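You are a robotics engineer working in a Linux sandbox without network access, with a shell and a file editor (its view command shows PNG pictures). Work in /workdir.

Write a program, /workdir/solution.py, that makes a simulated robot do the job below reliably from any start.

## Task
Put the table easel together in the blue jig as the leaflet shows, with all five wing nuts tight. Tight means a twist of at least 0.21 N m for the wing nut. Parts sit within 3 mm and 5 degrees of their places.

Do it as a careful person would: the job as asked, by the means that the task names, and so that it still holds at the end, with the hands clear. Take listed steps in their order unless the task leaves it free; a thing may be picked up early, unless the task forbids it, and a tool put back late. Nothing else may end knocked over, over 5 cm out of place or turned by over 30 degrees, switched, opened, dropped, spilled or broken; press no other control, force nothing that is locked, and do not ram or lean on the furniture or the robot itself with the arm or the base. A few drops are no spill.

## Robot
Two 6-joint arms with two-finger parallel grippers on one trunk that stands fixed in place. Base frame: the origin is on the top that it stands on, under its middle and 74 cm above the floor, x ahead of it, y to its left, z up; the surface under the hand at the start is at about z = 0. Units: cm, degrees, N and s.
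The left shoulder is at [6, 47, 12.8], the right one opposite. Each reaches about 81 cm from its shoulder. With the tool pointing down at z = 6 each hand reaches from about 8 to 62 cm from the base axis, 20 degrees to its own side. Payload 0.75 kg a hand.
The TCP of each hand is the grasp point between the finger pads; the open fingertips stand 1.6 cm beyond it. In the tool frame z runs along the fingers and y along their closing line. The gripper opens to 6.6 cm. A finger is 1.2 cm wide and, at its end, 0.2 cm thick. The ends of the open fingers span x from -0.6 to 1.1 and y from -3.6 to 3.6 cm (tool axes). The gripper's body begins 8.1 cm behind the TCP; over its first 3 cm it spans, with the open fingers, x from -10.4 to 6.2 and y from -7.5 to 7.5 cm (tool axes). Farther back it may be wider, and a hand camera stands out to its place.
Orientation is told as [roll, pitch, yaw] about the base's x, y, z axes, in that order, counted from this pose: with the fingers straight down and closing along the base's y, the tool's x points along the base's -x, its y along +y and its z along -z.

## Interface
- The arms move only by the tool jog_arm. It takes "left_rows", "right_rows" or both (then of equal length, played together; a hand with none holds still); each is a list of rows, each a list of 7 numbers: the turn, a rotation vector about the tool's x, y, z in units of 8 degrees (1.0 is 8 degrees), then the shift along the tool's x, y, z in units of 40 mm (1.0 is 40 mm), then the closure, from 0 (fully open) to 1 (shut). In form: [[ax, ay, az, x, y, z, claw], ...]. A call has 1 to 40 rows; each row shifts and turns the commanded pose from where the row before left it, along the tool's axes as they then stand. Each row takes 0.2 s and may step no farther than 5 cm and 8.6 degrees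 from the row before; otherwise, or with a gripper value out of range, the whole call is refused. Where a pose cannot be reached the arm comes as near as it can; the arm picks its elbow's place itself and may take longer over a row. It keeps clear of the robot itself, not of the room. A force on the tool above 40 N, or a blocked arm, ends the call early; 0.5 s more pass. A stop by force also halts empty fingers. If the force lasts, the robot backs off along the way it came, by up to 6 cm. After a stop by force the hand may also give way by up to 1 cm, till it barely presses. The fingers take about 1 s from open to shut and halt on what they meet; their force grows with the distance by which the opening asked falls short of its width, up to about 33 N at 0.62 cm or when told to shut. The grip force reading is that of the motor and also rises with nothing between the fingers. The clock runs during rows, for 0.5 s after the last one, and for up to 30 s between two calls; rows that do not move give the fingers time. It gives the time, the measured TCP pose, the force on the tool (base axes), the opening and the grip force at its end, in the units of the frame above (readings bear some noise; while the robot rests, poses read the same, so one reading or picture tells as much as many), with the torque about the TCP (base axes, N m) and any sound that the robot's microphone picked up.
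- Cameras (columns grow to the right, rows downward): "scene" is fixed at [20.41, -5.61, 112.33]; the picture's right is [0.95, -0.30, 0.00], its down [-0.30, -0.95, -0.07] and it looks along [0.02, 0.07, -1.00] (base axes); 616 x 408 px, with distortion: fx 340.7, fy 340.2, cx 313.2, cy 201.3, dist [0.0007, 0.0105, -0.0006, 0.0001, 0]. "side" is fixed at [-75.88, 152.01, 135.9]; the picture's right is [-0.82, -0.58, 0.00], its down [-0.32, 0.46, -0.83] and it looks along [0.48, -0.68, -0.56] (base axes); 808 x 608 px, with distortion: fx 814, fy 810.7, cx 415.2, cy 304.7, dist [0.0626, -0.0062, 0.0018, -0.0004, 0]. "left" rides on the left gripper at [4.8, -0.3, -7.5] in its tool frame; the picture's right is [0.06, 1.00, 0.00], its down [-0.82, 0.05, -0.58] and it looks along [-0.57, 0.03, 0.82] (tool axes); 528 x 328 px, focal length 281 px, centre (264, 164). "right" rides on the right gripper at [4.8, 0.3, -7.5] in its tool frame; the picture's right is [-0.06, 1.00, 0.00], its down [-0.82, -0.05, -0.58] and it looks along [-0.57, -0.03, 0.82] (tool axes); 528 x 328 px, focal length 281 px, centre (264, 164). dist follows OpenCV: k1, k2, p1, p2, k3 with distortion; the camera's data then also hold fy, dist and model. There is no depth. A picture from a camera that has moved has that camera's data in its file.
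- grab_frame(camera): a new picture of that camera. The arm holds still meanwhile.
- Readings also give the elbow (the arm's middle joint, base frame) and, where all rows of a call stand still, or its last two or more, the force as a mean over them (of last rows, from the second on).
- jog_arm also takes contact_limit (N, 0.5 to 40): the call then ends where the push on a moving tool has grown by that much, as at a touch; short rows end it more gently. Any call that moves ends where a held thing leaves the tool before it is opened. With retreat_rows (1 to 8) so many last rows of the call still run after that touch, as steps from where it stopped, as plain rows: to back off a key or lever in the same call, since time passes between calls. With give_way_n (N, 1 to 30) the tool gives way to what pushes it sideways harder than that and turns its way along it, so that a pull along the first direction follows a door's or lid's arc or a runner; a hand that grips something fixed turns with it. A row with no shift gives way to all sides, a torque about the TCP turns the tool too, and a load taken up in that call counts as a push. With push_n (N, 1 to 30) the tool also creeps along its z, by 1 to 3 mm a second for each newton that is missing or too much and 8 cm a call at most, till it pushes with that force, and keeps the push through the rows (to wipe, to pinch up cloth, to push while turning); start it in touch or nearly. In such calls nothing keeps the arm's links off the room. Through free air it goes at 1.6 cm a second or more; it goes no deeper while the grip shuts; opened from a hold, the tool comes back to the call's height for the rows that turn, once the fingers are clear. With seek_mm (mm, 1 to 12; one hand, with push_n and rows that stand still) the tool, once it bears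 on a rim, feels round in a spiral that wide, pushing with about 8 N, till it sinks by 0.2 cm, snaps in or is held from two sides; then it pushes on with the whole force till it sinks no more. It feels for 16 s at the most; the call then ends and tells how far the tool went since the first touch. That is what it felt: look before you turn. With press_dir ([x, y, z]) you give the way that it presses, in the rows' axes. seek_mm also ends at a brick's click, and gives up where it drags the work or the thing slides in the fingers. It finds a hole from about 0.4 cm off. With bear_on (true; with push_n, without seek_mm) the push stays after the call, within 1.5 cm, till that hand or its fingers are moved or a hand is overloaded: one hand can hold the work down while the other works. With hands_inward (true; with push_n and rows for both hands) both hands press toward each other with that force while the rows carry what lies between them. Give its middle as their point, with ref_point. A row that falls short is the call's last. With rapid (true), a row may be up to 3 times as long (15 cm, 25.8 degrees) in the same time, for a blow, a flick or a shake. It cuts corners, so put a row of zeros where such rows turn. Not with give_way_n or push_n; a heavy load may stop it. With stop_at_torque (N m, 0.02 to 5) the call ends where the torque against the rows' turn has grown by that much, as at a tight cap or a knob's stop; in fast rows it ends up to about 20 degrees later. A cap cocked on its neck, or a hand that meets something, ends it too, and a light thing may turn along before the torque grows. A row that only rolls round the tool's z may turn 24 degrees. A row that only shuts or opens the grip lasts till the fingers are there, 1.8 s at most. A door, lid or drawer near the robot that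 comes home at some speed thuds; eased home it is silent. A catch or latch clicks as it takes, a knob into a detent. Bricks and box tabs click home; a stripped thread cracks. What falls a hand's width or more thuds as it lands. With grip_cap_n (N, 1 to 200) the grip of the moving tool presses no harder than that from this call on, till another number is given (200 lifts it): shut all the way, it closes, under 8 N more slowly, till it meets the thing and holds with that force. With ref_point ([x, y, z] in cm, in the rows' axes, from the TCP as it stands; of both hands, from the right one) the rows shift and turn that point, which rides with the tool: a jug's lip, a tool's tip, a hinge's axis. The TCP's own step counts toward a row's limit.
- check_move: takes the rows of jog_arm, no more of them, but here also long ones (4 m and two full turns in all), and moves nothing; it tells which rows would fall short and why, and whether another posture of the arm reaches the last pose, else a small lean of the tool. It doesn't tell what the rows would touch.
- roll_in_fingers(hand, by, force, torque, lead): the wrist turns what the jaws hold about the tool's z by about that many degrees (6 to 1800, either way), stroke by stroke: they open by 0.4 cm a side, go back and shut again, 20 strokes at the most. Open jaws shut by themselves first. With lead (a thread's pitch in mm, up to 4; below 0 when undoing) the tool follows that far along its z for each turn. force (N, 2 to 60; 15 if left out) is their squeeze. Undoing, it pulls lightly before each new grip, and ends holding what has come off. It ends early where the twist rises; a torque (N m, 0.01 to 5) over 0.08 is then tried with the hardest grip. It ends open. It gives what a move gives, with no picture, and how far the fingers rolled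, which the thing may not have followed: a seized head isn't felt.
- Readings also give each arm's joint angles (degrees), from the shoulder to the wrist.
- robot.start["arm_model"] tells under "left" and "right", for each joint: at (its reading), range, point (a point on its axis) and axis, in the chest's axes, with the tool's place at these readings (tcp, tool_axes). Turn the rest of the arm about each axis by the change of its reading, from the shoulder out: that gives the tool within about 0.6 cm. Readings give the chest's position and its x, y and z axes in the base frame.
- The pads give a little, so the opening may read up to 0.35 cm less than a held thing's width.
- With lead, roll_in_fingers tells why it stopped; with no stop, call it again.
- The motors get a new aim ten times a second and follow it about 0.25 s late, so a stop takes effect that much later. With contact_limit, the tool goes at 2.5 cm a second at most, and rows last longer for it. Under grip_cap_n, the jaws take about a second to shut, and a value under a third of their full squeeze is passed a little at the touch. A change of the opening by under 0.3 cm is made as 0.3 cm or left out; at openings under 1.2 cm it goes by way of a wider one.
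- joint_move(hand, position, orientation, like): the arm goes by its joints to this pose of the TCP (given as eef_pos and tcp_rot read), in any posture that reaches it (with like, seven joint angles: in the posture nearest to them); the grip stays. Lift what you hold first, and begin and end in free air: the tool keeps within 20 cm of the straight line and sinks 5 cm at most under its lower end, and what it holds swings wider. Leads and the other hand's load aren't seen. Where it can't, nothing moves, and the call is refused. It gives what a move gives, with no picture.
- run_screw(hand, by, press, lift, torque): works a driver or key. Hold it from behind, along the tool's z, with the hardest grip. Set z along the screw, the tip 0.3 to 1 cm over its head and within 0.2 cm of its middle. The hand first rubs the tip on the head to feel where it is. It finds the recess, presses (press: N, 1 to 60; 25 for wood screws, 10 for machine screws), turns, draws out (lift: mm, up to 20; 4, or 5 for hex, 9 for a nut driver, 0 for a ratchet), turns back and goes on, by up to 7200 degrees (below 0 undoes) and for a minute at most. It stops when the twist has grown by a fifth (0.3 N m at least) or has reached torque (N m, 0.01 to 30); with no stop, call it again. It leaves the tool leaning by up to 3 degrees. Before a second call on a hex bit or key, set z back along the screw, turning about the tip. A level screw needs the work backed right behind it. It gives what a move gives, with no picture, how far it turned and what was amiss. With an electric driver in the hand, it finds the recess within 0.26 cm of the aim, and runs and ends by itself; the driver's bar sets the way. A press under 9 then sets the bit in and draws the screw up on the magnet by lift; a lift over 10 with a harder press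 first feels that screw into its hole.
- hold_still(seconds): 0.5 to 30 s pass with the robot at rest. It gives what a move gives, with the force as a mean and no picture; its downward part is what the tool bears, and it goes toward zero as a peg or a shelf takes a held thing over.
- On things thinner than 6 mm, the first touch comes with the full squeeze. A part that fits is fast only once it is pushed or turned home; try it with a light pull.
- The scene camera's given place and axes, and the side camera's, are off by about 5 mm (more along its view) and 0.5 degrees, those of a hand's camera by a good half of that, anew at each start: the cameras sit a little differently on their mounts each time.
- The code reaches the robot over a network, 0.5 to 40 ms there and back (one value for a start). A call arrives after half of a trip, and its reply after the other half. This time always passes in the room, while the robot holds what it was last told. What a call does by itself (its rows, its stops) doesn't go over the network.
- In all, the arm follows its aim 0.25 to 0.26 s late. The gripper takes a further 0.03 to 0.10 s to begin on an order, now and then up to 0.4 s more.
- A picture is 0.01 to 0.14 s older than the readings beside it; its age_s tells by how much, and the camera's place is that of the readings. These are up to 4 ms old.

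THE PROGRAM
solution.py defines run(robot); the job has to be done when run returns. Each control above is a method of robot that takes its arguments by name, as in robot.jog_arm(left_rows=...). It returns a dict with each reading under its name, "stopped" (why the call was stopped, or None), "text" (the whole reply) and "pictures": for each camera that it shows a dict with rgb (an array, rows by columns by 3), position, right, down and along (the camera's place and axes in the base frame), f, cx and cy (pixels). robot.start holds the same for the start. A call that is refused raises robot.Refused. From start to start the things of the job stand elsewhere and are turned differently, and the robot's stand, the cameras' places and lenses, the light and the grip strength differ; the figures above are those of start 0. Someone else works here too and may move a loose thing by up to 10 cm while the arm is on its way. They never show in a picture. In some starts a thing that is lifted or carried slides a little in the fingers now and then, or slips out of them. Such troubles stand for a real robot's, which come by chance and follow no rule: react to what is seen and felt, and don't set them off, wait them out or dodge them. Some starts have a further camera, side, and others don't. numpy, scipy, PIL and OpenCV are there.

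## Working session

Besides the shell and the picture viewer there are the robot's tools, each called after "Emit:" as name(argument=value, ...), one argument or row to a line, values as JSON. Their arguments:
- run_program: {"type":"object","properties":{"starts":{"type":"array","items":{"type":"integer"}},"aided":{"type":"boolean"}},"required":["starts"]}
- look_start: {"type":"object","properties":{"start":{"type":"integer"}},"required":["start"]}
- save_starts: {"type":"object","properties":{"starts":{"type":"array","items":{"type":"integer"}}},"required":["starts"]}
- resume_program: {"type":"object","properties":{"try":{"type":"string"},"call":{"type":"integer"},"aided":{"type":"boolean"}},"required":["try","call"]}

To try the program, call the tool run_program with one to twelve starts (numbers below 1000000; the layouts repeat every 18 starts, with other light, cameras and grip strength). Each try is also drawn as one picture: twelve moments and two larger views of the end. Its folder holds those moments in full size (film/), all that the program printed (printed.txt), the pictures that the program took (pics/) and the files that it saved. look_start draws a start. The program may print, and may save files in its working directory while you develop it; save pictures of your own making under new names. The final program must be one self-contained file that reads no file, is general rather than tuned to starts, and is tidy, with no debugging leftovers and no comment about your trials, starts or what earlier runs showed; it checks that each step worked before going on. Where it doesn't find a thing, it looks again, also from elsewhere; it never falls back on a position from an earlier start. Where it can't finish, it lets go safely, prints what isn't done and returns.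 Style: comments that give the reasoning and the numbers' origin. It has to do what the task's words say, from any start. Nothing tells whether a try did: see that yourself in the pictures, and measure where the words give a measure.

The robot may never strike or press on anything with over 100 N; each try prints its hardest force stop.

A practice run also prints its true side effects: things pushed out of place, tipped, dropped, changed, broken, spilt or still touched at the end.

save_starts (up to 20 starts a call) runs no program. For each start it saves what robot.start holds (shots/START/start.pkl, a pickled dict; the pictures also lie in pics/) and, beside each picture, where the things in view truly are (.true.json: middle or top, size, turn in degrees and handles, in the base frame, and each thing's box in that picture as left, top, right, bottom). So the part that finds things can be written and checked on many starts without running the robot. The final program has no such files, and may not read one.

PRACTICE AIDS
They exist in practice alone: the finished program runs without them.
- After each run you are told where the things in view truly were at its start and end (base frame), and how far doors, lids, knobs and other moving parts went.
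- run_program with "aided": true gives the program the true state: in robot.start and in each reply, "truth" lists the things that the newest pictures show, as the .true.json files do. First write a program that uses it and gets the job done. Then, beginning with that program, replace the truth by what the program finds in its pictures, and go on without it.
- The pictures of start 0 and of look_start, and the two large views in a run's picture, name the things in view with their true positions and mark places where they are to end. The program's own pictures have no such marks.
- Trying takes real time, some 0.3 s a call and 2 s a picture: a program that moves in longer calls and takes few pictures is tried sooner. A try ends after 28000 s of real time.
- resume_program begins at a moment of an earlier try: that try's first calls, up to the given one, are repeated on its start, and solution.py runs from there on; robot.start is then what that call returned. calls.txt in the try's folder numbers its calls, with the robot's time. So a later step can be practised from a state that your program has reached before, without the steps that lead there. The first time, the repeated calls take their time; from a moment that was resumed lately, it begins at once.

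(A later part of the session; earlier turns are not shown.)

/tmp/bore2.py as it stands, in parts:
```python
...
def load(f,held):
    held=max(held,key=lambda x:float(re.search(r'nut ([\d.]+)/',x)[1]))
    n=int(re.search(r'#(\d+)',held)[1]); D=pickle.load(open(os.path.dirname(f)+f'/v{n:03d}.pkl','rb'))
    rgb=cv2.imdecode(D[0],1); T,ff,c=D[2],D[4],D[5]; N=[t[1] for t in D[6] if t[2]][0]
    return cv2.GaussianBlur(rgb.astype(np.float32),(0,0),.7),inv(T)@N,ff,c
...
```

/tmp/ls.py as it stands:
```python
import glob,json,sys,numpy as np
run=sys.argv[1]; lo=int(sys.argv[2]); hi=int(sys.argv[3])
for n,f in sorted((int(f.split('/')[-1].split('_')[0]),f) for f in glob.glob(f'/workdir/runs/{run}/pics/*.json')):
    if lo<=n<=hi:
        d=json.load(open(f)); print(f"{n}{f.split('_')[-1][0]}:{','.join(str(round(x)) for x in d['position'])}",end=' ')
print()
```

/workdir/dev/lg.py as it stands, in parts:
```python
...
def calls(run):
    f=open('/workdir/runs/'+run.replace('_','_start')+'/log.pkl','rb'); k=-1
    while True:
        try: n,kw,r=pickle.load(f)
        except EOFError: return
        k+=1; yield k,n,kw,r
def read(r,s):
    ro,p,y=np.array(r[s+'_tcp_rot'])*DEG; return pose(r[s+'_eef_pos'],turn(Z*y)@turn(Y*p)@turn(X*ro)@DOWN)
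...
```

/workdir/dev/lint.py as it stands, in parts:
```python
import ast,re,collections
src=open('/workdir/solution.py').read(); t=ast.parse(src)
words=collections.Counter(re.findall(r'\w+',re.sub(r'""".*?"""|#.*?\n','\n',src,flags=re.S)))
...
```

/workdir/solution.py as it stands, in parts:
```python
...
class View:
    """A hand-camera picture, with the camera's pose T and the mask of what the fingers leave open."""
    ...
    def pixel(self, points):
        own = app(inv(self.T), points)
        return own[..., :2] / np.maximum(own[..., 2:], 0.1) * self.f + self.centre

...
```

View /workdir/v/b312.png

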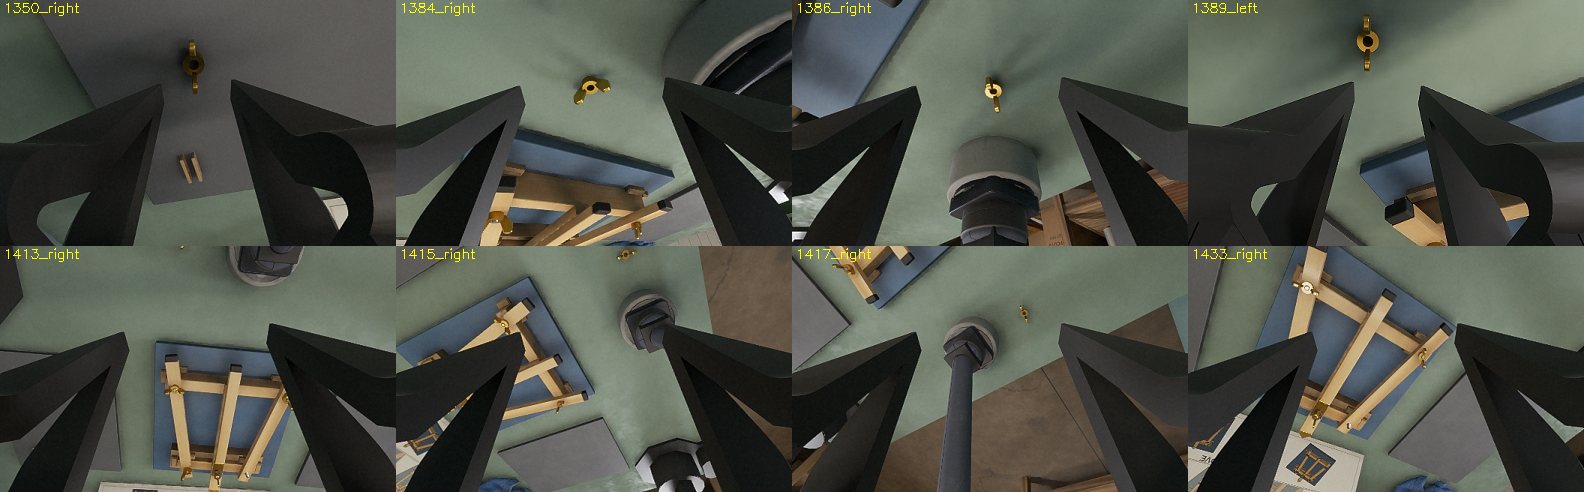

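View /workdir/v/a.png

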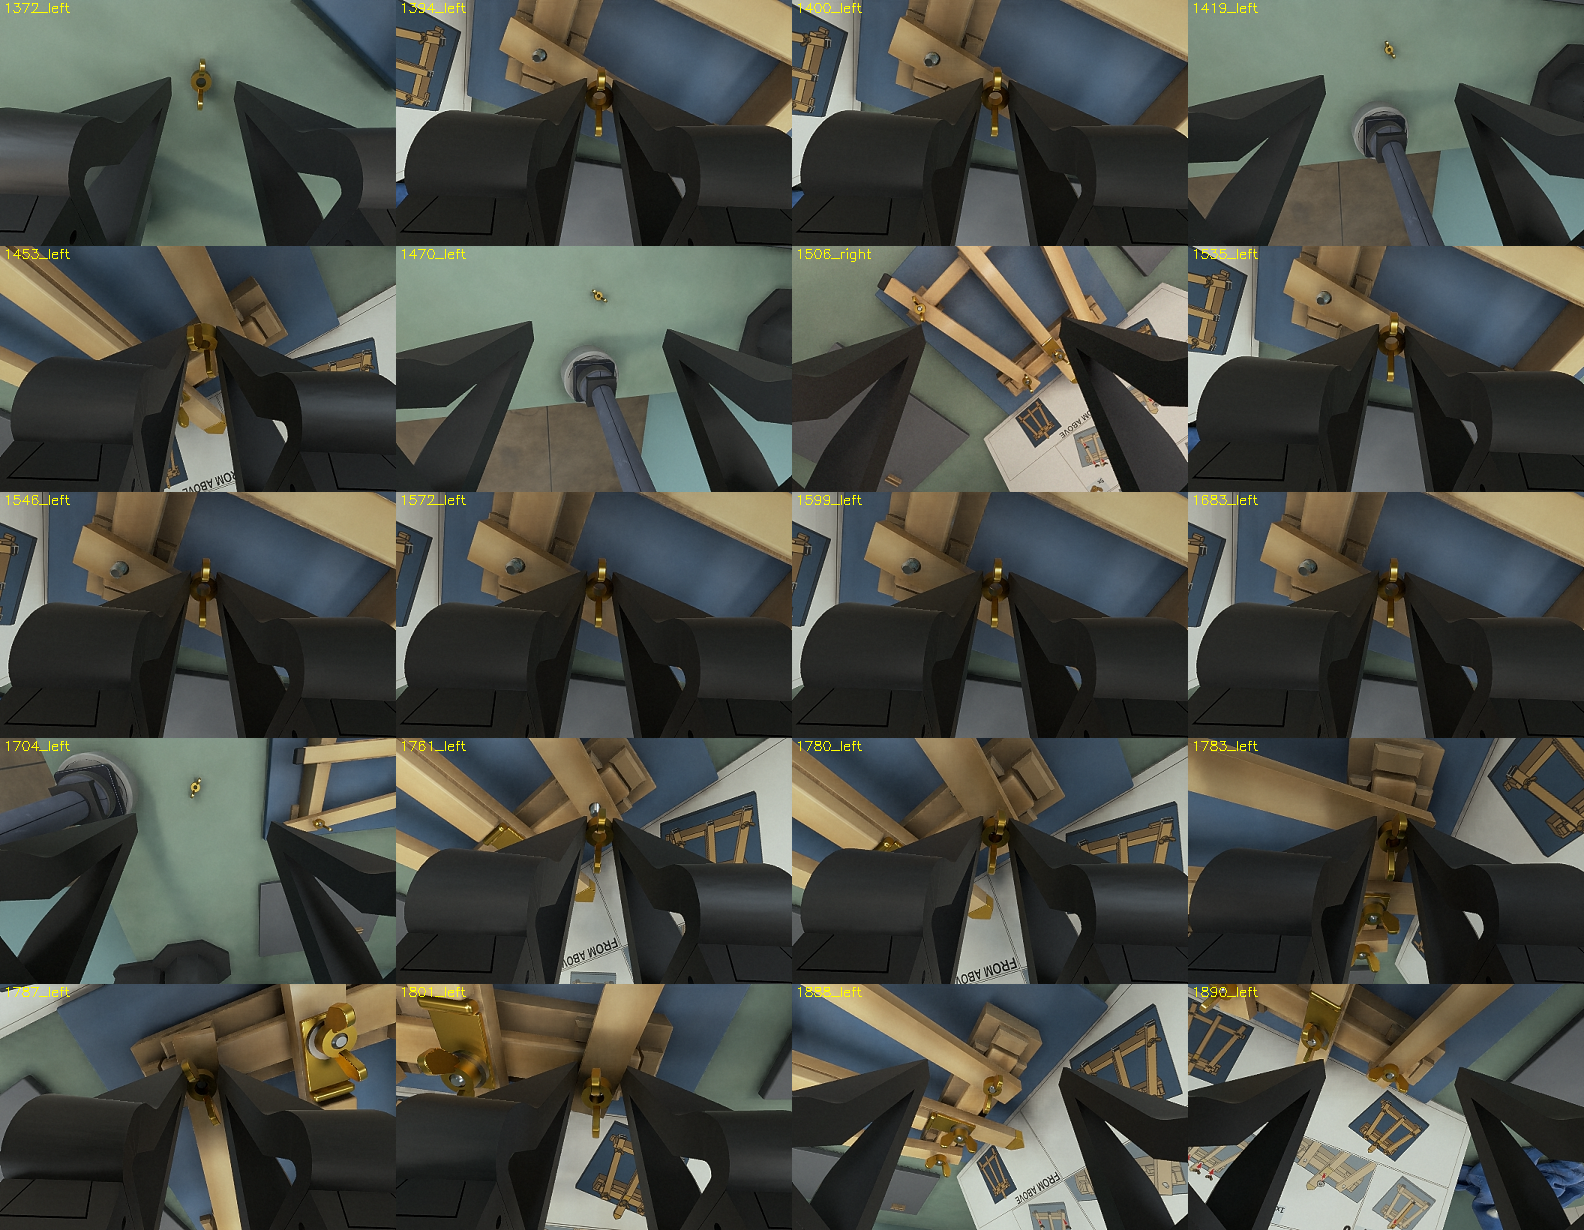

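```bash
cd /workdir; sed -n 79,293p src/50_look.py | grep -v "note("; grep -n "class Plan" -A32 src/35_find.py; grep -n "class Room" -A45 src/*.py | cut -d- -f3- | head -60
```

```text
    def sight_jig(self, view, others=(), anywhere=False):
        """The rigid step that takes the jig, with all that is built in it, to where this view shows it; None if it does not.

        The step is mostly this posture's share of the calibration error. One too
        large for that means that the jig has slid, and its place is updated."""
        group, rated = [self.jig] + self.built, []
        near, far = ((0.15, 0.15, 0.1, 0.1, 0.1, 0.3), (8, 6, 4, 3, 2, 2)), ((1, 1, 0.1, 0.1, 0.1, 3), (24, 20, 14, 10, 6, 4, 3, 2))
        # A wider search finds false matches more easily, so it has to fit clearly better.
        for handicap, (doubt, radii) in ((0, near), (0.1, far), (0.25, far))[:2 + anywhere]:
            start = find_jig(view).T @ inv(self.jig.T) if handicap > 0.1 else np.eye(4)
            seen = [Thing(thing.kind, start @ thing.T) for thing in group]
            fit = Fit([(view, thing) for thing in seen], seen + self.loose + self.boards + list(others), doubt, radii)
            rated.append((fit.score * min(1, fit.count / (20 + 300 * handicap)) - handicap, fit.count, seen[0].T))
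            if rated[-1][0] > 0.55:
                break
        rating, count, T = max(rated, key=lambda entry: entry[0])
        if rating < 0.3:
            return None
        flat = level(*T[:2, 3], 0, heading(T[:3, 0]))
        if count > 100 and rating > 0.4 and norm(app(flat, self.jig.shape.corners) - self.jig.corners).max() > 0.5:
            slide = flat @ inv(self.jig.T)
            for thing in group:
                thing.T = slide @ thing.T
        return T @ inv(self.jig.T)

    def align(self, views, others=(), anywhere=False):
        """Correct the views' poses by the jig where they show it."""
        placed = []
        for view in views:
            step = self.sight_jig(view, others, anywhere)
            placed += [] if step is None else [(view, inv(step @ self.jig.T) @ view.T)]
        for view, T in placed:
            view.T, view.aligned = self.jig.T @ T, True

    # -------------------------------------------------------------- from afar

    def overview(self, arm, points, yaws):
        """Far pictures of these points, and the plan of the table round them."""
        self.use(arm).gape = OPEN
        views = [arm.glance((*point, 2), 38, yaw, 12, row=60) for point, yaw in zip(points, yaws)]
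        if arm.cast is None:
            # Most of what an overview shows is grey board and grey-green table.
            arm.cast = np.median([np.median(view.tones[view.open, 1]) for view in views])
            for view in views:
                view.cast = arm.cast
        return views, Plan(np.min(points, 0) - 23, np.max(points, 0) + 23, 0.25, self.room)

    def side_view(self, arm):
        s = np.sign(SHOULDER[arm.side][1])
        points = [self.room.jig + (1 + 6 * (-1) ** k, s * (24.5 + 7 * k)) for k in range(4)]
        return self.overview(arm, points, [-s * 90 * DEG] * 4)

    def round_view(self, point):
        arm = self.onlooker(point)
        views, plan = self.overview(arm, [point[:2]] * 3, arm.bearing(point) + np.array([-60, 0, 60]) * DEG + next(arm.whims))
        if norm(point - self.jig.middle) < 22:
            self.align(views, anywhere=True)
        return views, plan

    def survey(self, arm, board, kinds):
        """Find a board and the parts that lie on an arm's side."""
        views, plan = self.side_view(arm)
        if all(thing.kind != board for thing in self.boards):
            self.boards += filter(None, [find_board(board, plan, views, self.world())])
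        self.review(views, plan, kinds)

    def lacking(self, kinds):
        return [kind for kind in kinds if sum(thing.kind == kind for thing in self.built + self.loose) < LONG_PARTS[kind]]

    def review(self, views, plan, kinds=LONG_PARTS):
        """Bring the map up to date: drop what is no longer where it was, and take in what is new."""
        for part in [thing for thing in self.loose if plan.covers(thing.middle) and thing.kind != "washer"]:
            seen = Thing(part.kind, part.T)
            rating = rate_long(seen, views, self.world(part)) if part.kind in LONG_PARTS else 0
            if rating < 0.4 or norm(seen.corners - part.corners).max() > 1.2:
                self.forget(part)
        tried = []
        while self.lacking(kinds) and len(tried) < 8:
            places = [(share, place) for share, place in find_oblongs(self.lacking(kinds), plan, views, self.world())
                      if share > 0.3 and all(norm(place[:2, 3] - other[:2, 3]) > 1.5 for other in tried)]
            if not places:
                break
            tried.append(places[0][1])
            self.identify(tried[-1], self.lacking(kinds))
        self.add_lumps(plan, views)

    def add_lumps(self, plan, views):
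        """Warm patches that are neither a known thing nor a rim of one count as lumps."""
        known = [thing for thing in self.built + self.loose if thing.kind in ("nut", "lump")]
        lumps = [lump for lump in find_lumps(plan, views, self.world())
                 if all(norm(lump.middle[:2] - other.middle[:2]) > 2.1 for other in known)]
        self.loose += lumps

    # -------------------------------------------------------------- from near

    def close_views(self, point, distance, yaw, spread, pitch, row):
        """Two pictures of a point, from either side of yaw; none if the camera cannot get there."""
        arm = self.onlooker(point)
        yaw = arm.bearing(point) if yaw is None else min(
            yaw + np.arange(-2, 3) * np.pi, key=lambda either: abs(either - arm.bearing(point)))
        yaw += self.whim(arm) / 2
        try:
            views = [arm.glance(point, distance, yaw + s * spread * DEG, pitch, row=row, floor=10) for s in (-1, 1)]
        except Unreachable:
            return []
        for board in self.boards:
            seen = Thing(board.kind, board.T)
            fit = Fit([(view, seen) for view in views], self.world(board), (0.4, 0.4, 0.01, 0.02, 0.02, 1), (10, 8, 6, 4, 3, 2))
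            if fit.count > 30 and fit.score > 0.4:
                board.T = seen.T
        return views

    def identify(self, place, kinds):
        """Find out which long part lies on an oblong and which way round, with its length across the pictures."""
        views = self.close_views(place[:3, 3], 24, heading(place[:3, 1]), 25, 5, 90)
        rated = []
        # A shadow's edge may lead the fit astray, so it is also begun 1 cm to either side.
        for slack, aside in ((1, 0), (1, 1), (1, -1), (10, 0)):
            rated += [(rate_long(part, views, self.world(), slack) - slack / 100, part) for kind in kinds if views
                      for part in long_guesses(kind, place @ pose(Y * aside), self.room.relief)]
            rating, part = max(rated, key=lambda entry: entry[0], default=(0, None))
            if rating > 0.7:
                break
        # One that would lie inside a known part is that part, seen twice.
        known = Relief([thing for thing in self.world() if thing.kind in LONG_PARTS])
        if rating > 0.55 and part.middle[2] > known.under(part.middle):
            self.loose.append(part)

    def examine(self, thing):
        """The wing nut that lies at or near a thing's place, which it replaces in the map; or None."""
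        self.forget(thing)
        views = self.close_views(thing.middle, 17, None, 50, -8, 130)
        if not views:
            return None
        plan = Plan(thing.middle[:2] - 7, thing.middle[:2] + 7, 0.25, self.room)
        self.loose = [other for other in self.loose if other.kind != "lump" or norm(other.middle - thing.middle) > 5]
        nut = find_nut(thing.middle, views, self.world())
        self.loose += filter(None, [nut])
        self.add_lumps(plan, views)
        dump(views[1])
        return nut

    def locate_washer(self):
        """Look on its stand or where it last was, then ever farther from there."""
        for washer in [thing for thing in self.loose if thing.kind == "washer"]:
            self.forget(washer)
        board = next((thing for thing in self.boards if thing.kind == "rail board"), self.jig)
        first = self.last_seen.get("washer", app(board.T, STAND))
        grid = first * (1, 1, 0) + np.array(box(np.arange(-4, 5) * 11, np.arange(-7, 8) * 11, (0,)))
        for point in sorted(grid[self.room.on_table(grid)], key=lambda point: norm(point - first))[:30]:
            point[2] = self.room.relief.under(point, 0.6)
            views = self.close_views(point, 20, None, 40, 0, 100)
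            found = [find_washer(view, point, 7, self.world()) for view in views]
            if found and min(score for score, _ in found) > 0.5 and norm(found[0][1].middle - found[1][1].middle) < 0.8:
                washer = Thing("washer", level(*(found[0][1].T + found[1][1].T)[:3, 3] / 2, heading(board.T[:3, 0])))
                self.loose.append(washer)
                off = (washer.middle - app(board.T, STAND)) * (1, 1, 0)
                if norm(off) < 1.5 and "washer" not in self.last_seen:
                    # Untouched, it marks its stand's place better than the board's far edges do.
                    board.T, washer.T[2, 3] = moved(board.T, off), STAND[2]
                return washer
        raise Trouble("the washer is nowhere to be seen")

    def locate(self, kind, avoid):
        """A loose part of this kind, the nearest to the jig first but last those at places to avoid."""
        if kind == "washer":
            return self.locate_washer()

        def remoteness(thing):
            # A lump on the jig is most often a rim of what is built there.
            doubtful = thing.kind == "lump" and thing.T[2, 3] > PLATE - 0.1
            shunned = sum(norm((thing.middle - place)[:2]) < 2.5 for place in avoid)
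            return norm(thing.middle - self.jig.middle) + 150 * doubtful + 100 * shunned

        front = app(self.jig.T, (-14, 0, 0))
        for search in (None, lambda: self.side_view(self.right), lambda: self.round_view(self.jig.middle),
                       lambda: self.round_view(front), lambda: self.side_view(self.left)):
            if search:
                self.review(*search())
            for _ in range(5):
                parts = [thing for thing in self.loose if thing.kind == kind or (thing.kind, kind) == ("lump", "nut")]
                part = min(parts, key=remoteness, default=None)
                if part is None or (search is None and part.kind == "lump" and part.T[2, 3] > PLATE - 0.1):
                    break
                part = self.examine(part) if kind == "nut" else part
                if part:
                    return part
        raise Trouble(f"no {kind} is to be seen")

    def refit(self, view, part):
        """Correct a loose part's place by a picture from just above it. Gives whether it is there."""
        world, before = self.world(part), part.middle
        if part.kind == "washer":
            score, seen = find_washer(view, part.T[:3, 3], 0.6, world)
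            part.T = moved(part.T, (seen.middle - before) * (1, 1, 0))
            return score > 0.4
        if part.kind == "nut":
            # Its wings are so thin that their edges are told apart only once the silhouette is in place.
            window = Window(view, before, world)
            area, shift = window.match(part.shape, part.T[:3, :3])
            part.T = moved(part.T, view.point(view.pixel(before + shift @ window.axes), before[2]) - before)
            fit = Fit([(view, part)], world, (0.1, 0.1, 0.01, 0.1, 0.1, 4), (5, 4, 3, 2, 2))
            return area > 1 and fit.score > 0.3
        fit = Fit([(view, part)], world, (0.5, 0.5, 0.08, 0.4, 0.4, 2), (20, 14, 10, 6, 4, 3, 2, 2))
        return fit.score > 0.45
4:class Plan:
5-    """A top view of part of the table: a grid whose rows go along x and whose columns go along y."""
6-
7-    def __init__(self, low, high, cell, room=None):
8-        self.low, self.high, self.cell = low, high, cell
9-        self.grid = np.stack(np.meshgrid(*(np.arange(a, b, cell, float) for a, b in zip(low, high)), indexing="ij"), -1)
10-        self.table = room.on_table(self.at(0)) if room else True
11-
12-    def covers(self, point):
13-        return bool((point[:2] > self.low).all() and (point[:2] < self.high).all())
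14-
15-    def at(self, z):
16-        return np.dstack([self.grid, np.broadcast_to(z, self.grid.shape[:2])])
17-
18-    def gather(self, view, layer, z):
19-        """A picture's layer laid out at height z (a number or a map); NaN where the picture does not show it."""
20-        pixels = view.pixel(self.at(z))
21-        values = view.look_up(layer, pixels)
22-        values[~(view.shows(pixels) & self.table)] = np.nan
23-        return values
24-
25-    def blend(self, views, layers, z):
26-        """The mean of the views' layers at height z; NaN where none shows it."""
27-        maps = np.array([self.gather(view, layer, z) for view, layer in zip(views, layers)])
28-        count = np.isfinite(maps).sum(0)
29-        return np.where(count > 0, np.nansum(maps, 0) / np.maximum(count, 1), np.nan)
30-
31-    def oblongs(self, evidence, length, width, rim, yaws, count):
32-        """The best places (score, x, y, yaw) for an oblong that has evidence (0 to 1) inside and none in its rim."""
33-        signed = np.nan_to_num(2 * evidence - 1).astype(np.float32)
34-        reach = int((np.hypot(length, width) / 2 + 1.5 * rim) / self.cell)
35-        dx, dy = np.mgrid[-reach:reach + 1, -reach:reach + 1] * self.cell
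36-        scores = []
src/40_arm.py:23:class Room:
    """The free space. The bench's corner and the leaflet lie at fixed distances from where the jig was set out."""

    def __init__(self, things):
        self.jig = np.array([25.0, 0])     # the tightest case, until the jig has been seen
        self.things, self.charted, self.chart = things, None, None

    @property
    def relief(self):
        state = [thing.T.tobytes() for thing in self.things()]
        if state != self.charted:
            self.charted, self.chart = state, Relief(self.things())
        return self.chart

    def open_at(self, points):
        """Which points are clear of the walls, the slanting leaflet, the arms' feet and the camera's pole."""
        x, y, z = np.moveaxis(points, -1, 0)
        jig_x, jig_y = self.jig
        behind = np.where(abs(y - jig_y) < 32, jig_x + 18.5 + 0.5 * z, jig_x + 39)
        off_robot = (np.hypot(x, y) > 6.5 - 2.3 * ramp(z, 7, 10)) & (np.hypot(x - 6, abs(y) - 47) > 7.5)
        return (y > jig_y - 55.5) & (x < behind) & off_robot

    def on_table(self, points):
        """Which points lie over open table; the floor beyond its edges is as warm in colour as wood."""
        return self.open_at(points) & (points[..., 0] > 3) & (points[..., 1] < self.jig[1] + 60)

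    def spares_arm(self, side, q, opening, margin=0.0):
        """Whether a posture keeps the elbow off the side wall, and the hand off the arm's own foot.

        Near its foot an arm leans back; its elbow is about 5 cm thick. The room
        that the robot keeps round the five-sided foot was measured with check_move."""
        points = app(tool_of(side, q), hand_points(opening))
        out, z = points[..., :2] - SHOULDER[side][:2], points[..., 2]
        foot = np.interp(z, (8, 11, 15.5, 18), (12, 8, 8, 0)) - 0.6 * np.cos(5 * heading(out)) * (z < 11)
        return (elbow_of(side, q)[..., 1] > self.jig[1] - 50.6 + margin) & (norm(out) > foot + margin).all(-1)


class Arm:
    """One arm. Poses given to it and by it are true poses, corrected by its calibration."""

    def __init__(self, robot, side, room):
        self.robot, self.side, self.room = robot, side, room
        self.offsets, self.shift = np.zeros(6), np.zeros(3)   # of the joints' zeros, and of the arm's foot
        self.take(robot.start)
        self.aim = self.read
        self.given_mount = self.mount = inv(self.read) @ View(robot.start["pictures"][side], self.opening).read
```

```bash
cd /workdir; python /tmp/ls.py 050_start310 1020 1335; cat > /tmp/edge.py <<'EOF'
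import pickle,glob,numpy as np,cv2
tiles=[]
for n in range(18):
    try: p=pickle.load(open(f'/workdir/shots/{n}/start.pkl','rb'))['pictures']['scene']
    except Exception as e: print(n,e); continue
    x,y=np.meshgrid(np.arange(20,-25,-.25),np.arange(75,-75,-.25),indexing='ij'); P=np.dstack([x,y,0*x])-p['position']
    d=P@np.array(p['along']); u=P@np.array(p['right'])/d*p['f']+p['cx']; v=P@np.array(p['down'])/d*p['f']+p['cy']
    im=cv2.remap(p['rgb'],u.astype('f'),v.astype('f'),1)[...,::-1].copy()
    for xx,c in((3,(0,255,255)),(-5,(0,0,255)),(-10,(255,0,0))): im[int((20-xx)*4),::6]=c
    cv2.putText(im,str(n),(3,14),0,.5,(0,255,255)); tiles.append(im)
while len(tiles)%3: tiles.append(tiles[0]*0)
cv2.imwrite('/workdir/v/b.png',np.vstack([np.hstack(tiles[k:k+3]) for k in range(0,len(tiles),3)]))
EOF
python /tmp/edge.py; grep -n "on_table" src/*.py | cut -c1-170; grep -n "^def find_lumps" -A26 src/35_find.py
```

```text
1027r:46,2,17 1037r:46,2,17 1050r:35,0,18 1052r:45,-11,18 1054r:24,-2,26 1056r:37,-7,23 1058r:40,-36,15 1060r:40,-52,15 1062r:47,-44,16 1098r:30,-31,16 1100r:33,-46,15 1102r:32,-37,14 1122r:25,3,18 1128r:25,3,16 1144r:25,3,15 1147r:23,6,15 1152r:27,12,15 1161r:27,12,16 1171r:27,12,16 1181r:27,13,16 1185r:27,12,16 1189r:27,13,15 1194r:28,13,16 1206r:18,6,18 1208r:31,0,18 1210r:37,-37,15 1212r:37,-52,14 1214r:47,-48,15 1254r:31,-35,16 1256r:33,-50,16 1258r:38,-38,15 1292r:30,-32,15 1294r:33,-47,15 1296r:39,-39,16 1329r:29,-28,15 1331r:35,-43,15 1333r:34,-33,15 
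src/35_find.py:10:        self.table = room.on_table(self.at(0)) if room else True
src/40_arm.py:45:    def on_table(self, points):
src/50_look.py:234:        for point in sorted(grid[self.room.on_table(grid)], key=lambda point: norm(point - first))[:30]:
src/60_handle.py:189:                if (bearing.min(0) < -spread).all() and (bearing.max(0) > spread).all() and self.room.on_table(app(T, own)).all():
src/60_handle.py:205:        cost[drops[0] | bumps[0] | overshadowed | ~self.room.on_table(points + 3 * X) | (way < 3)] = np.inf
src/60_handle.py:286:            if (relief.under(track, 0.6) < part.middle[2]).all() and self.room.on_table(track).all():
src/60_handle.py:302:            if (relief.under(track, 0.6) < ground + 0.2).all() and self.room.on_table(track).all():
145:def find_lumps(plan, views, world):
146-    """Small warm patches that no known thing explains, plainest first: wing nuts, for all one can tell from afar."""
147-    floor = Relief(world).under(plan.grid)
148-    evidence = plan.blend(views, [unexplained(view, world) for view in views], floor + 0.5)
149-    smooth = cv2.GaussianBlur(np.nan_to_num(evidence).astype(np.float32), (0, 0), 0.7 / plan.cell)
150-    surround = cv2.GaussianBlur(smooth, (0, 0), 2 / plan.cell)
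151-    # A nut by itself stands out by 0.45 to 0.6, and warms its surroundings by less than 0.27.
152-    peak = np.where(surround < 0.27, smooth - surround, 0)
153-    lumps = []
154-    while peak.max() > 0.22:
155-        cell = np.unravel_index(peak.argmax(), peak.shape)
156-        lumps.append(Thing("lump", level(*plan.grid[cell], floor[cell])))
157-        peak[norm(plan.grid - plan.grid[cell]) < 2.3] = 0
158-    return lumps
159-
160-
161-def nut_turns(tilts, spins, step):
162-    """Turns of a wing nut: its axis at these tilts, toward every step round; and these spins about that axis."""
163-    return np.array([turn(Z * yaw) @ turn(X * tilt * DEG) @ turn(Z * spin * DEG) for tilt in tilts for spin in spins
164-                     for yaw in np.linspace(0, 2 * np.pi, 1 + round(360 / step * np.sin(tilt * DEG)), endpoint=False)])
165-
166-
167-# On level ground a nut stands upright, or lies on its wings and rim with its axis at 115 degrees.
168-RESTING_TURNS = np.vstack([nut_turns([0], range(0, 180, 10), 10), nut_turns([115], [0], 10)])
169-ALL_TURNS = nut_turns(range(15, 181, 15), range(0, 180, 15), 15)
170-
171-
```

View /workdir/v/b.png

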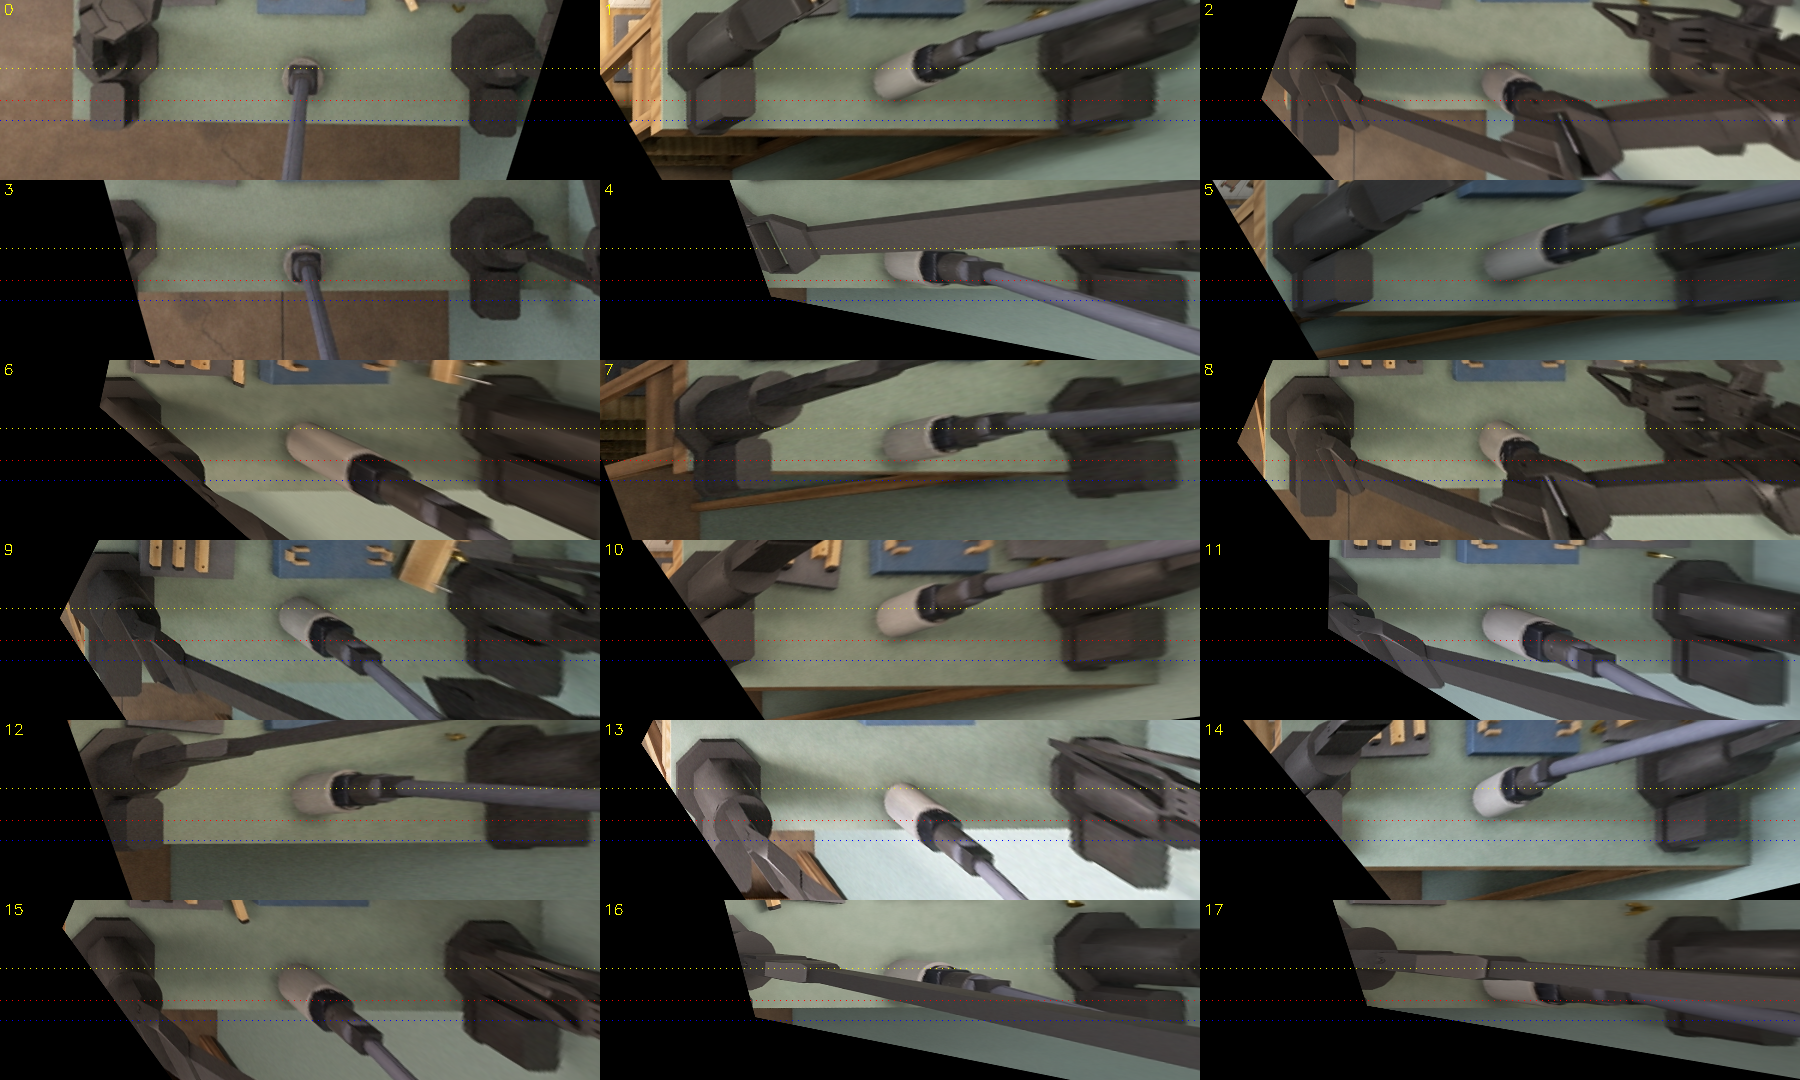

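```bash
cd /workdir; cat > /tmp/jg.py <<'EOF'
import glob,json,sys
exec(open('/workdir/solution.py').read())
def view(run,n):
    f=glob.glob(f'/workdir/runs/{run}/pics/{n}_*.png')[0]; d=json.load(open(f[:-3]+'json')); d['rgb']=cv2.imread(f)[...,::-1].copy()
    return View(d,6.6)
def ortho(run,n,z=1.6):
    v=view(run,n); x,y=np.meshgrid(np.arange(62,10,-.15),np.arange(25,-28,-.15),indexing='ij')
    px=v.pixel(np.dstack([x,y,0*x+z])).astype('f'); im=cv2.remap(v.rgb,px[...,0],px[...,1],1)[...,::-1].copy()
    cv2.rectangle(im,(int((25-11.9)/.15),int((62-50.5)/.15)),(int((25+15.1)/.15),int((62-20.5)/.15)),(0,255,255)); cv2.putText(im,str(n),(3,14),0,.5,(0,255,255)); return im
t=[ortho('050_start310',n) for n in (1052,1054,1056,1122,1206,1208,1254,1329,1367,1372,1394,1506)]
cv2.imwrite('/workdir/v/a.png',np.vstack([np.hstack(t[k:k+4]) for k in (0,4,8)]))
EOF
python /tmp/jg.py
```

```text
(no output)
```

View /workdir/v/a.png

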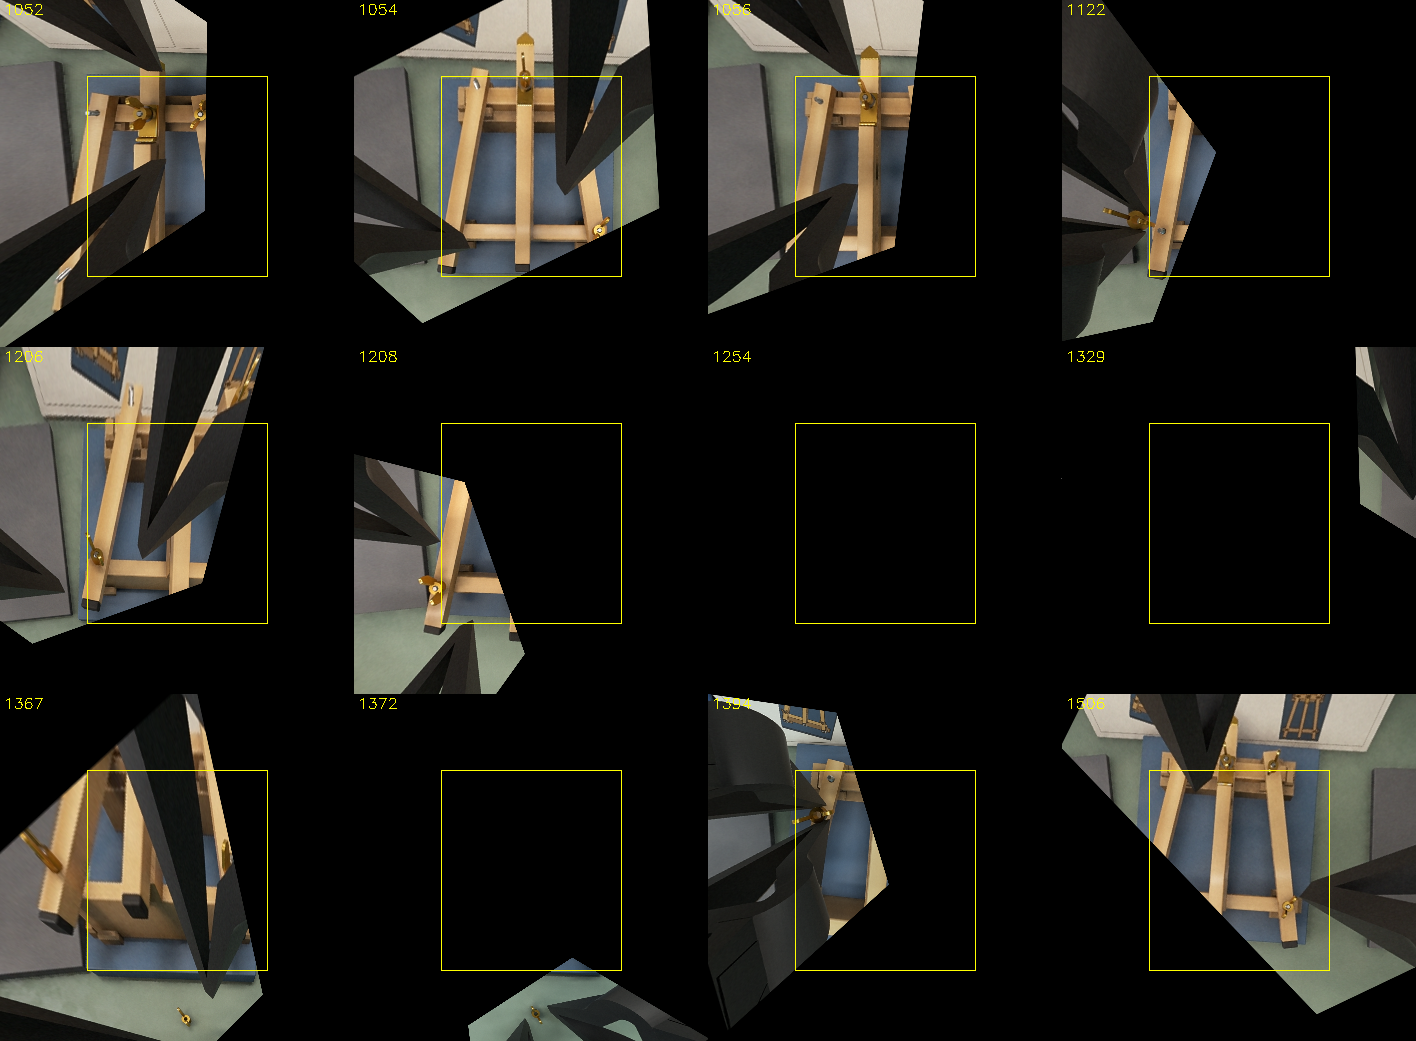

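```bash
cd /workdir; python - <<'EOF'
import json,glob,cv2,numpy as np
L=[l.split() for l in open('runs/050_start310/calls.txt')]
G=[l for l in L if l[3]=='grab_frame']; P=sorted(int(f.split('/')[-1].split('_')[0]) for f in glob.glob('runs/050_start310/pics/*.png') if not f.split('/')[-1].startswith('000'))
m=dict(zip(P,G)); print(len(P),len(G),[(n,m[n][:2]) for n in (1367,1369,1372,1394,1400)])
a,b=int(m[1369][0]),int(m[1394][0]); print([l[1] for l in L[a-1:b]])
for n in (1372,1394): d=json.load(open(f'runs/050_start310/pics/{n}_left.json')); print(n,d['position'],d['along'],d['right'])
print(sorted(glob.glob('runs/050_start310/film/*'))[8:])
t=[cv2.imread(glob.glob(f'runs/050_start310/film/{k}_*')[0]) for k in ('08','09','10')]; print(t[0].shape)
h,w=t[0].shape[:2]; t=[cv2.resize(x[int(.3*h):int(.8*h),int(.3*w):int(.8*w)],(560,370),interpolation=cv2.INTER_CUBIC) for x in t]
u=[cv2.resize(cv2.imread(glob.glob(f'runs/050_start310/pics/{n}_*.png')[0]),(560,370)) for n in (1369,1372,1419)]
cv2.imwrite('v/a.png',np.vstack([np.hstack(t),np.hstack(u)]))
EOF
grep -n "def travel" -A48 src/40_arm.py | grep -v note; grep -n "def strain" -A22 src/40_arm.py; grep -n "def hand_points" -B8 -A8 src/20_shapes.py
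```

```text
250 250 [(1367, ['1300', '1874.5']), (1369, ['1302', '1878.3']), (1372, ['1305', '1891.5']), (1394, ['1326', '1918.9']), (1400, ['1332', '1923.7'])]
['1878.3', '1885.9', '1891.4', '1891.5', '1892.4', '1893.3', '1894.2', '1895.2', '1896.1', '1897.0', '1898.0', '1898.9', '1899.8', '1900.8', '1901.7', '1902.6', '1903.5', '1904.5', '1905.4', '1906.3', '1907.7', '1909.4', '1918.0', '1918.9', '1918.9']
1372 [17.62, 0.39, 13.09] [-0.4363, -0.2904, -0.8517] [0.546, -0.8378, 0.0059]
1394 [46.5, 1.92, 18.23] [-0.15, 0.4797, -0.8646] [-0.9566, -0.2913, 0.0042]
['runs/050_start310/film/08_1539s.png', 'runs/050_start310/film/09_1892s.png', 'runs/050_start310/film/10_2454s.png', 'runs/050_start310/film/11_2651s.png']
(400, 640, 3)
215:    def travel(self, T, height, load=np.zeros((0, 3)), step=3.5):
216-        """Up to at least this height, across, and down to T. load lists points of what the tool carries.
217-
218-        Where the direct way would touch something, the tool goes higher, or does its turning over open ground."""
219-        here, points = self.as_true(self.aim), np.vstack([hand_points(self.gape), load])
220-        best = np.inf, None
221-        for yard, lift in ((0, 0), (0, 3), (18, 0), (33, 0), (18, 4), (33, 4), (0, 7)):
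222-            start, end = (raised(P, max(0, height + lift - P[2, 3])) for P in (here, T))
223-            over = self.room.jig[0] - 3, np.sign(SHOULDER[self.side][1]) * yard, max(start[2, 3], end[2, 3])
224-            route = [start, pose(over, start[:3, :3]), pose(over, end[:3, :3]), end] if yard else [start, end]
225-            best = min(best, (self.faults(route, points), route), key=lambda entry: entry[0])
226-            if best[0] == 0:
227-                break
229-        self.follow(self.course([here, *best[1], T], step))
230-
231-    def miss(self, T):
232-        """The step that the tool still has to make to T, by the readings."""
233-        return gap(self.as_read(T), self.read)
234-
235-    def nudged(self, step):
236-        """The aim for a small step from where the tool is. It moves by the same joint angles, so it keeps its lead."""
237-        change = joints_of(self.side, self.drawn_in(moved(self.read, step))) - joints_of(self.side, self.read)
238-        return self.eased(tool_of(self.side, joints_of(self.side, self.aim) + change))
239-
240-    def withdraw(self, distance):
241-        heights = np.linspace(0, distance, int(distance / 0.7) + 2)[1:]
242-        self.follow([self.nudged(Z * height) for height in heights])
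243-
244-    def correction(self, T):
245-        """The sideways and turning step toward T, less what is too small for the sticking joints to follow."""
246-        miss = self.miss(T)
247-        out = unit((T[:3, 3] - SHOULDER[self.side]) * (1, 1, 0))
248-        along = out * (miss[:3] @ out)
249-        parts = (along, 0.02), (miss[:3] * (1, 1, 0) - along, 0.025), (miss[3:5], 0.5 * DEG), (miss[5:], 0.08 * DEG)
250-        along, across, tip, swing = (part * max(0, 1 - slack / (norm(part) + 1e-9)) for part, slack in parts)
251-        step = np.r_[along + across, tip, swing]
252-        return step / max(1, norm(step[:3]) / 1.5, norm(step[3:]) / DEG / 5)
253-
254-    def sink(self, T, meet=0.0, within=0.1, press=4):
255-        """Come down onto T, steering until the height meet above it. Gives how far above T the tool ends.
256-
257-        The soft joints rest millimetres off their aim, but keep that lead while
258-        they go on one way; so the steps shrink toward the meeting and never go
259-        back. A touch is told by the upward force passing that of friction by press."""
260-        # The arm gives 8 N a cm at 50 cm from its shoulder but 50 N at 20 cm, so there it feels in shorter steps.
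261-        feel = np.clip(0.005 * norm(T[:2, 3] - SHOULDER[self.side][:2]), 0.09, 0.25)
262-        friction, waits, behind = 4.0, 0, 0.0
263-        for _ in range(70):
98:    def strain(self, poses, opening, margin=5):
99-        """How awkward each of a stack of poses is: near the joints' ends, or with the gripper's body near the ground.
100-
101-        It is infinite where the arm cannot go, keeping margin degrees from those ends."""
102-        q = self.joints(poses)
103-        play = np.minimum(q - LOWEST, HIGHEST - q) / DEG
104-        strain, k = np.full(len(poses), np.inf), np.flatnonzero((play > margin).all(1) & (poses[:, 2, 2] < -np.cos(57 * DEG)))
105-        k = k[self.room.open_at(app(poses[k], hand_points(opening))).all(1)]
106-        k = k[self.room.spares_arm(self.side, q[k], opening, 0.2)]
107-        headroom = self.room.relief.headroom(app(poses[k], BODY), 1)
108-        strain[k] = np.where(headroom > 0.7, 2 * (ramp(-play[k], -25, 0) ** 2).sum(1) + ramp(-headroom, -2.2, -0.7), np.inf)
109-        return strain
110-
111-    def reaches(self, T, opening, margin=5):
112-        return self.strain(T[None], opening, margin)[0] < np.inf
113-
114-    # -------------------------------------------------------------- moving
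115-
116-    def rows(self, aims):
117-        """Rows that take the tool through these aims, which are poses as read. A row may be 5 cm and 8.6 degrees long."""
118-        rows = []
119-        for aim in aims:
120-            # An aim past a joint's range would stop the call, and might do so for every way out of an odd posture.
```

```bash
cd /workdir; cmp solution.py final_050.py && echo same; python dev/lint.py; wc -l solution.py; grep -n "def on_table" -A22 src/40_arm.py; grep -n "on_table" solution.py
```

```text
same
2307 solution.py
45:    def on_table(self, points):
46-        """Which points lie over open table; the floor beyond its edges is as warm in colour as wood."""
47-        return self.open_at(points) & (points[..., 0] > 3) & (points[..., 1] < self.jig[1] + 60)
48-
49-    def spares_arm(self, side, q, opening, margin=0.0):
50-        """Whether a posture keeps the elbow off the side wall, and the hand off the arm's own foot.
51-
52-        Near its foot an arm leans back; its elbow is about 5 cm thick. The room
53-        that the robot keeps round the five-sided foot was measured with check_move."""
54-        points = app(tool_of(side, q), hand_points(opening))
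55-        out, z = points[..., :2] - SHOULDER[side][:2], points[..., 2]
56-        foot = np.interp(z, (8, 11, 15.5, 18), (12, 8, 8, 0)) - 0.6 * np.cos(5 * heading(out)) * (z < 11)
57-        return (elbow_of(side, q)[..., 1] > self.jig[1] - 50.6 + margin) & (norm(out) > foot + margin).all(-1)
58-
59-
60-class Arm:
61-    """One arm. Poses given to it and by it are true poses, corrected by its calibration."""
62-
63-    def __init__(self, robot, side, room):
64-        self.robot, self.side, self.room = robot, side, room
65-        self.offsets, self.shift = np.zeros(6), np.zeros(3)   # of the joints' zeros, and of the arm's foot
66-        self.take(robot.start)
67-        self.aim = self.read
564:        self.table = room.on_table(self.at(0)) if room else True
863:    def on_table(self, points):
1399:        for point in sorted(grid[self.room.on_table(grid)], key=lambda point: norm(point - first))[:30]:
1643:                if (bearing.min(0) < -spread).all() and (bearing.max(0) > spread).all() and self.room.on_table(app(T, own)).all():
1659:        cost[drops[0] | bumps[0] | overshadowed | ~self.room.on_table(points + 3 * X) | (way < 3)] = np.inf
1740:            if (relief.under(track, 0.6) < part.middle[2]).all() and self.room.on_table(track).all():
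1756:            if (relief.under(track, 0.6) < ground + 0.2).all() and self.room.on_table(track).all():
```

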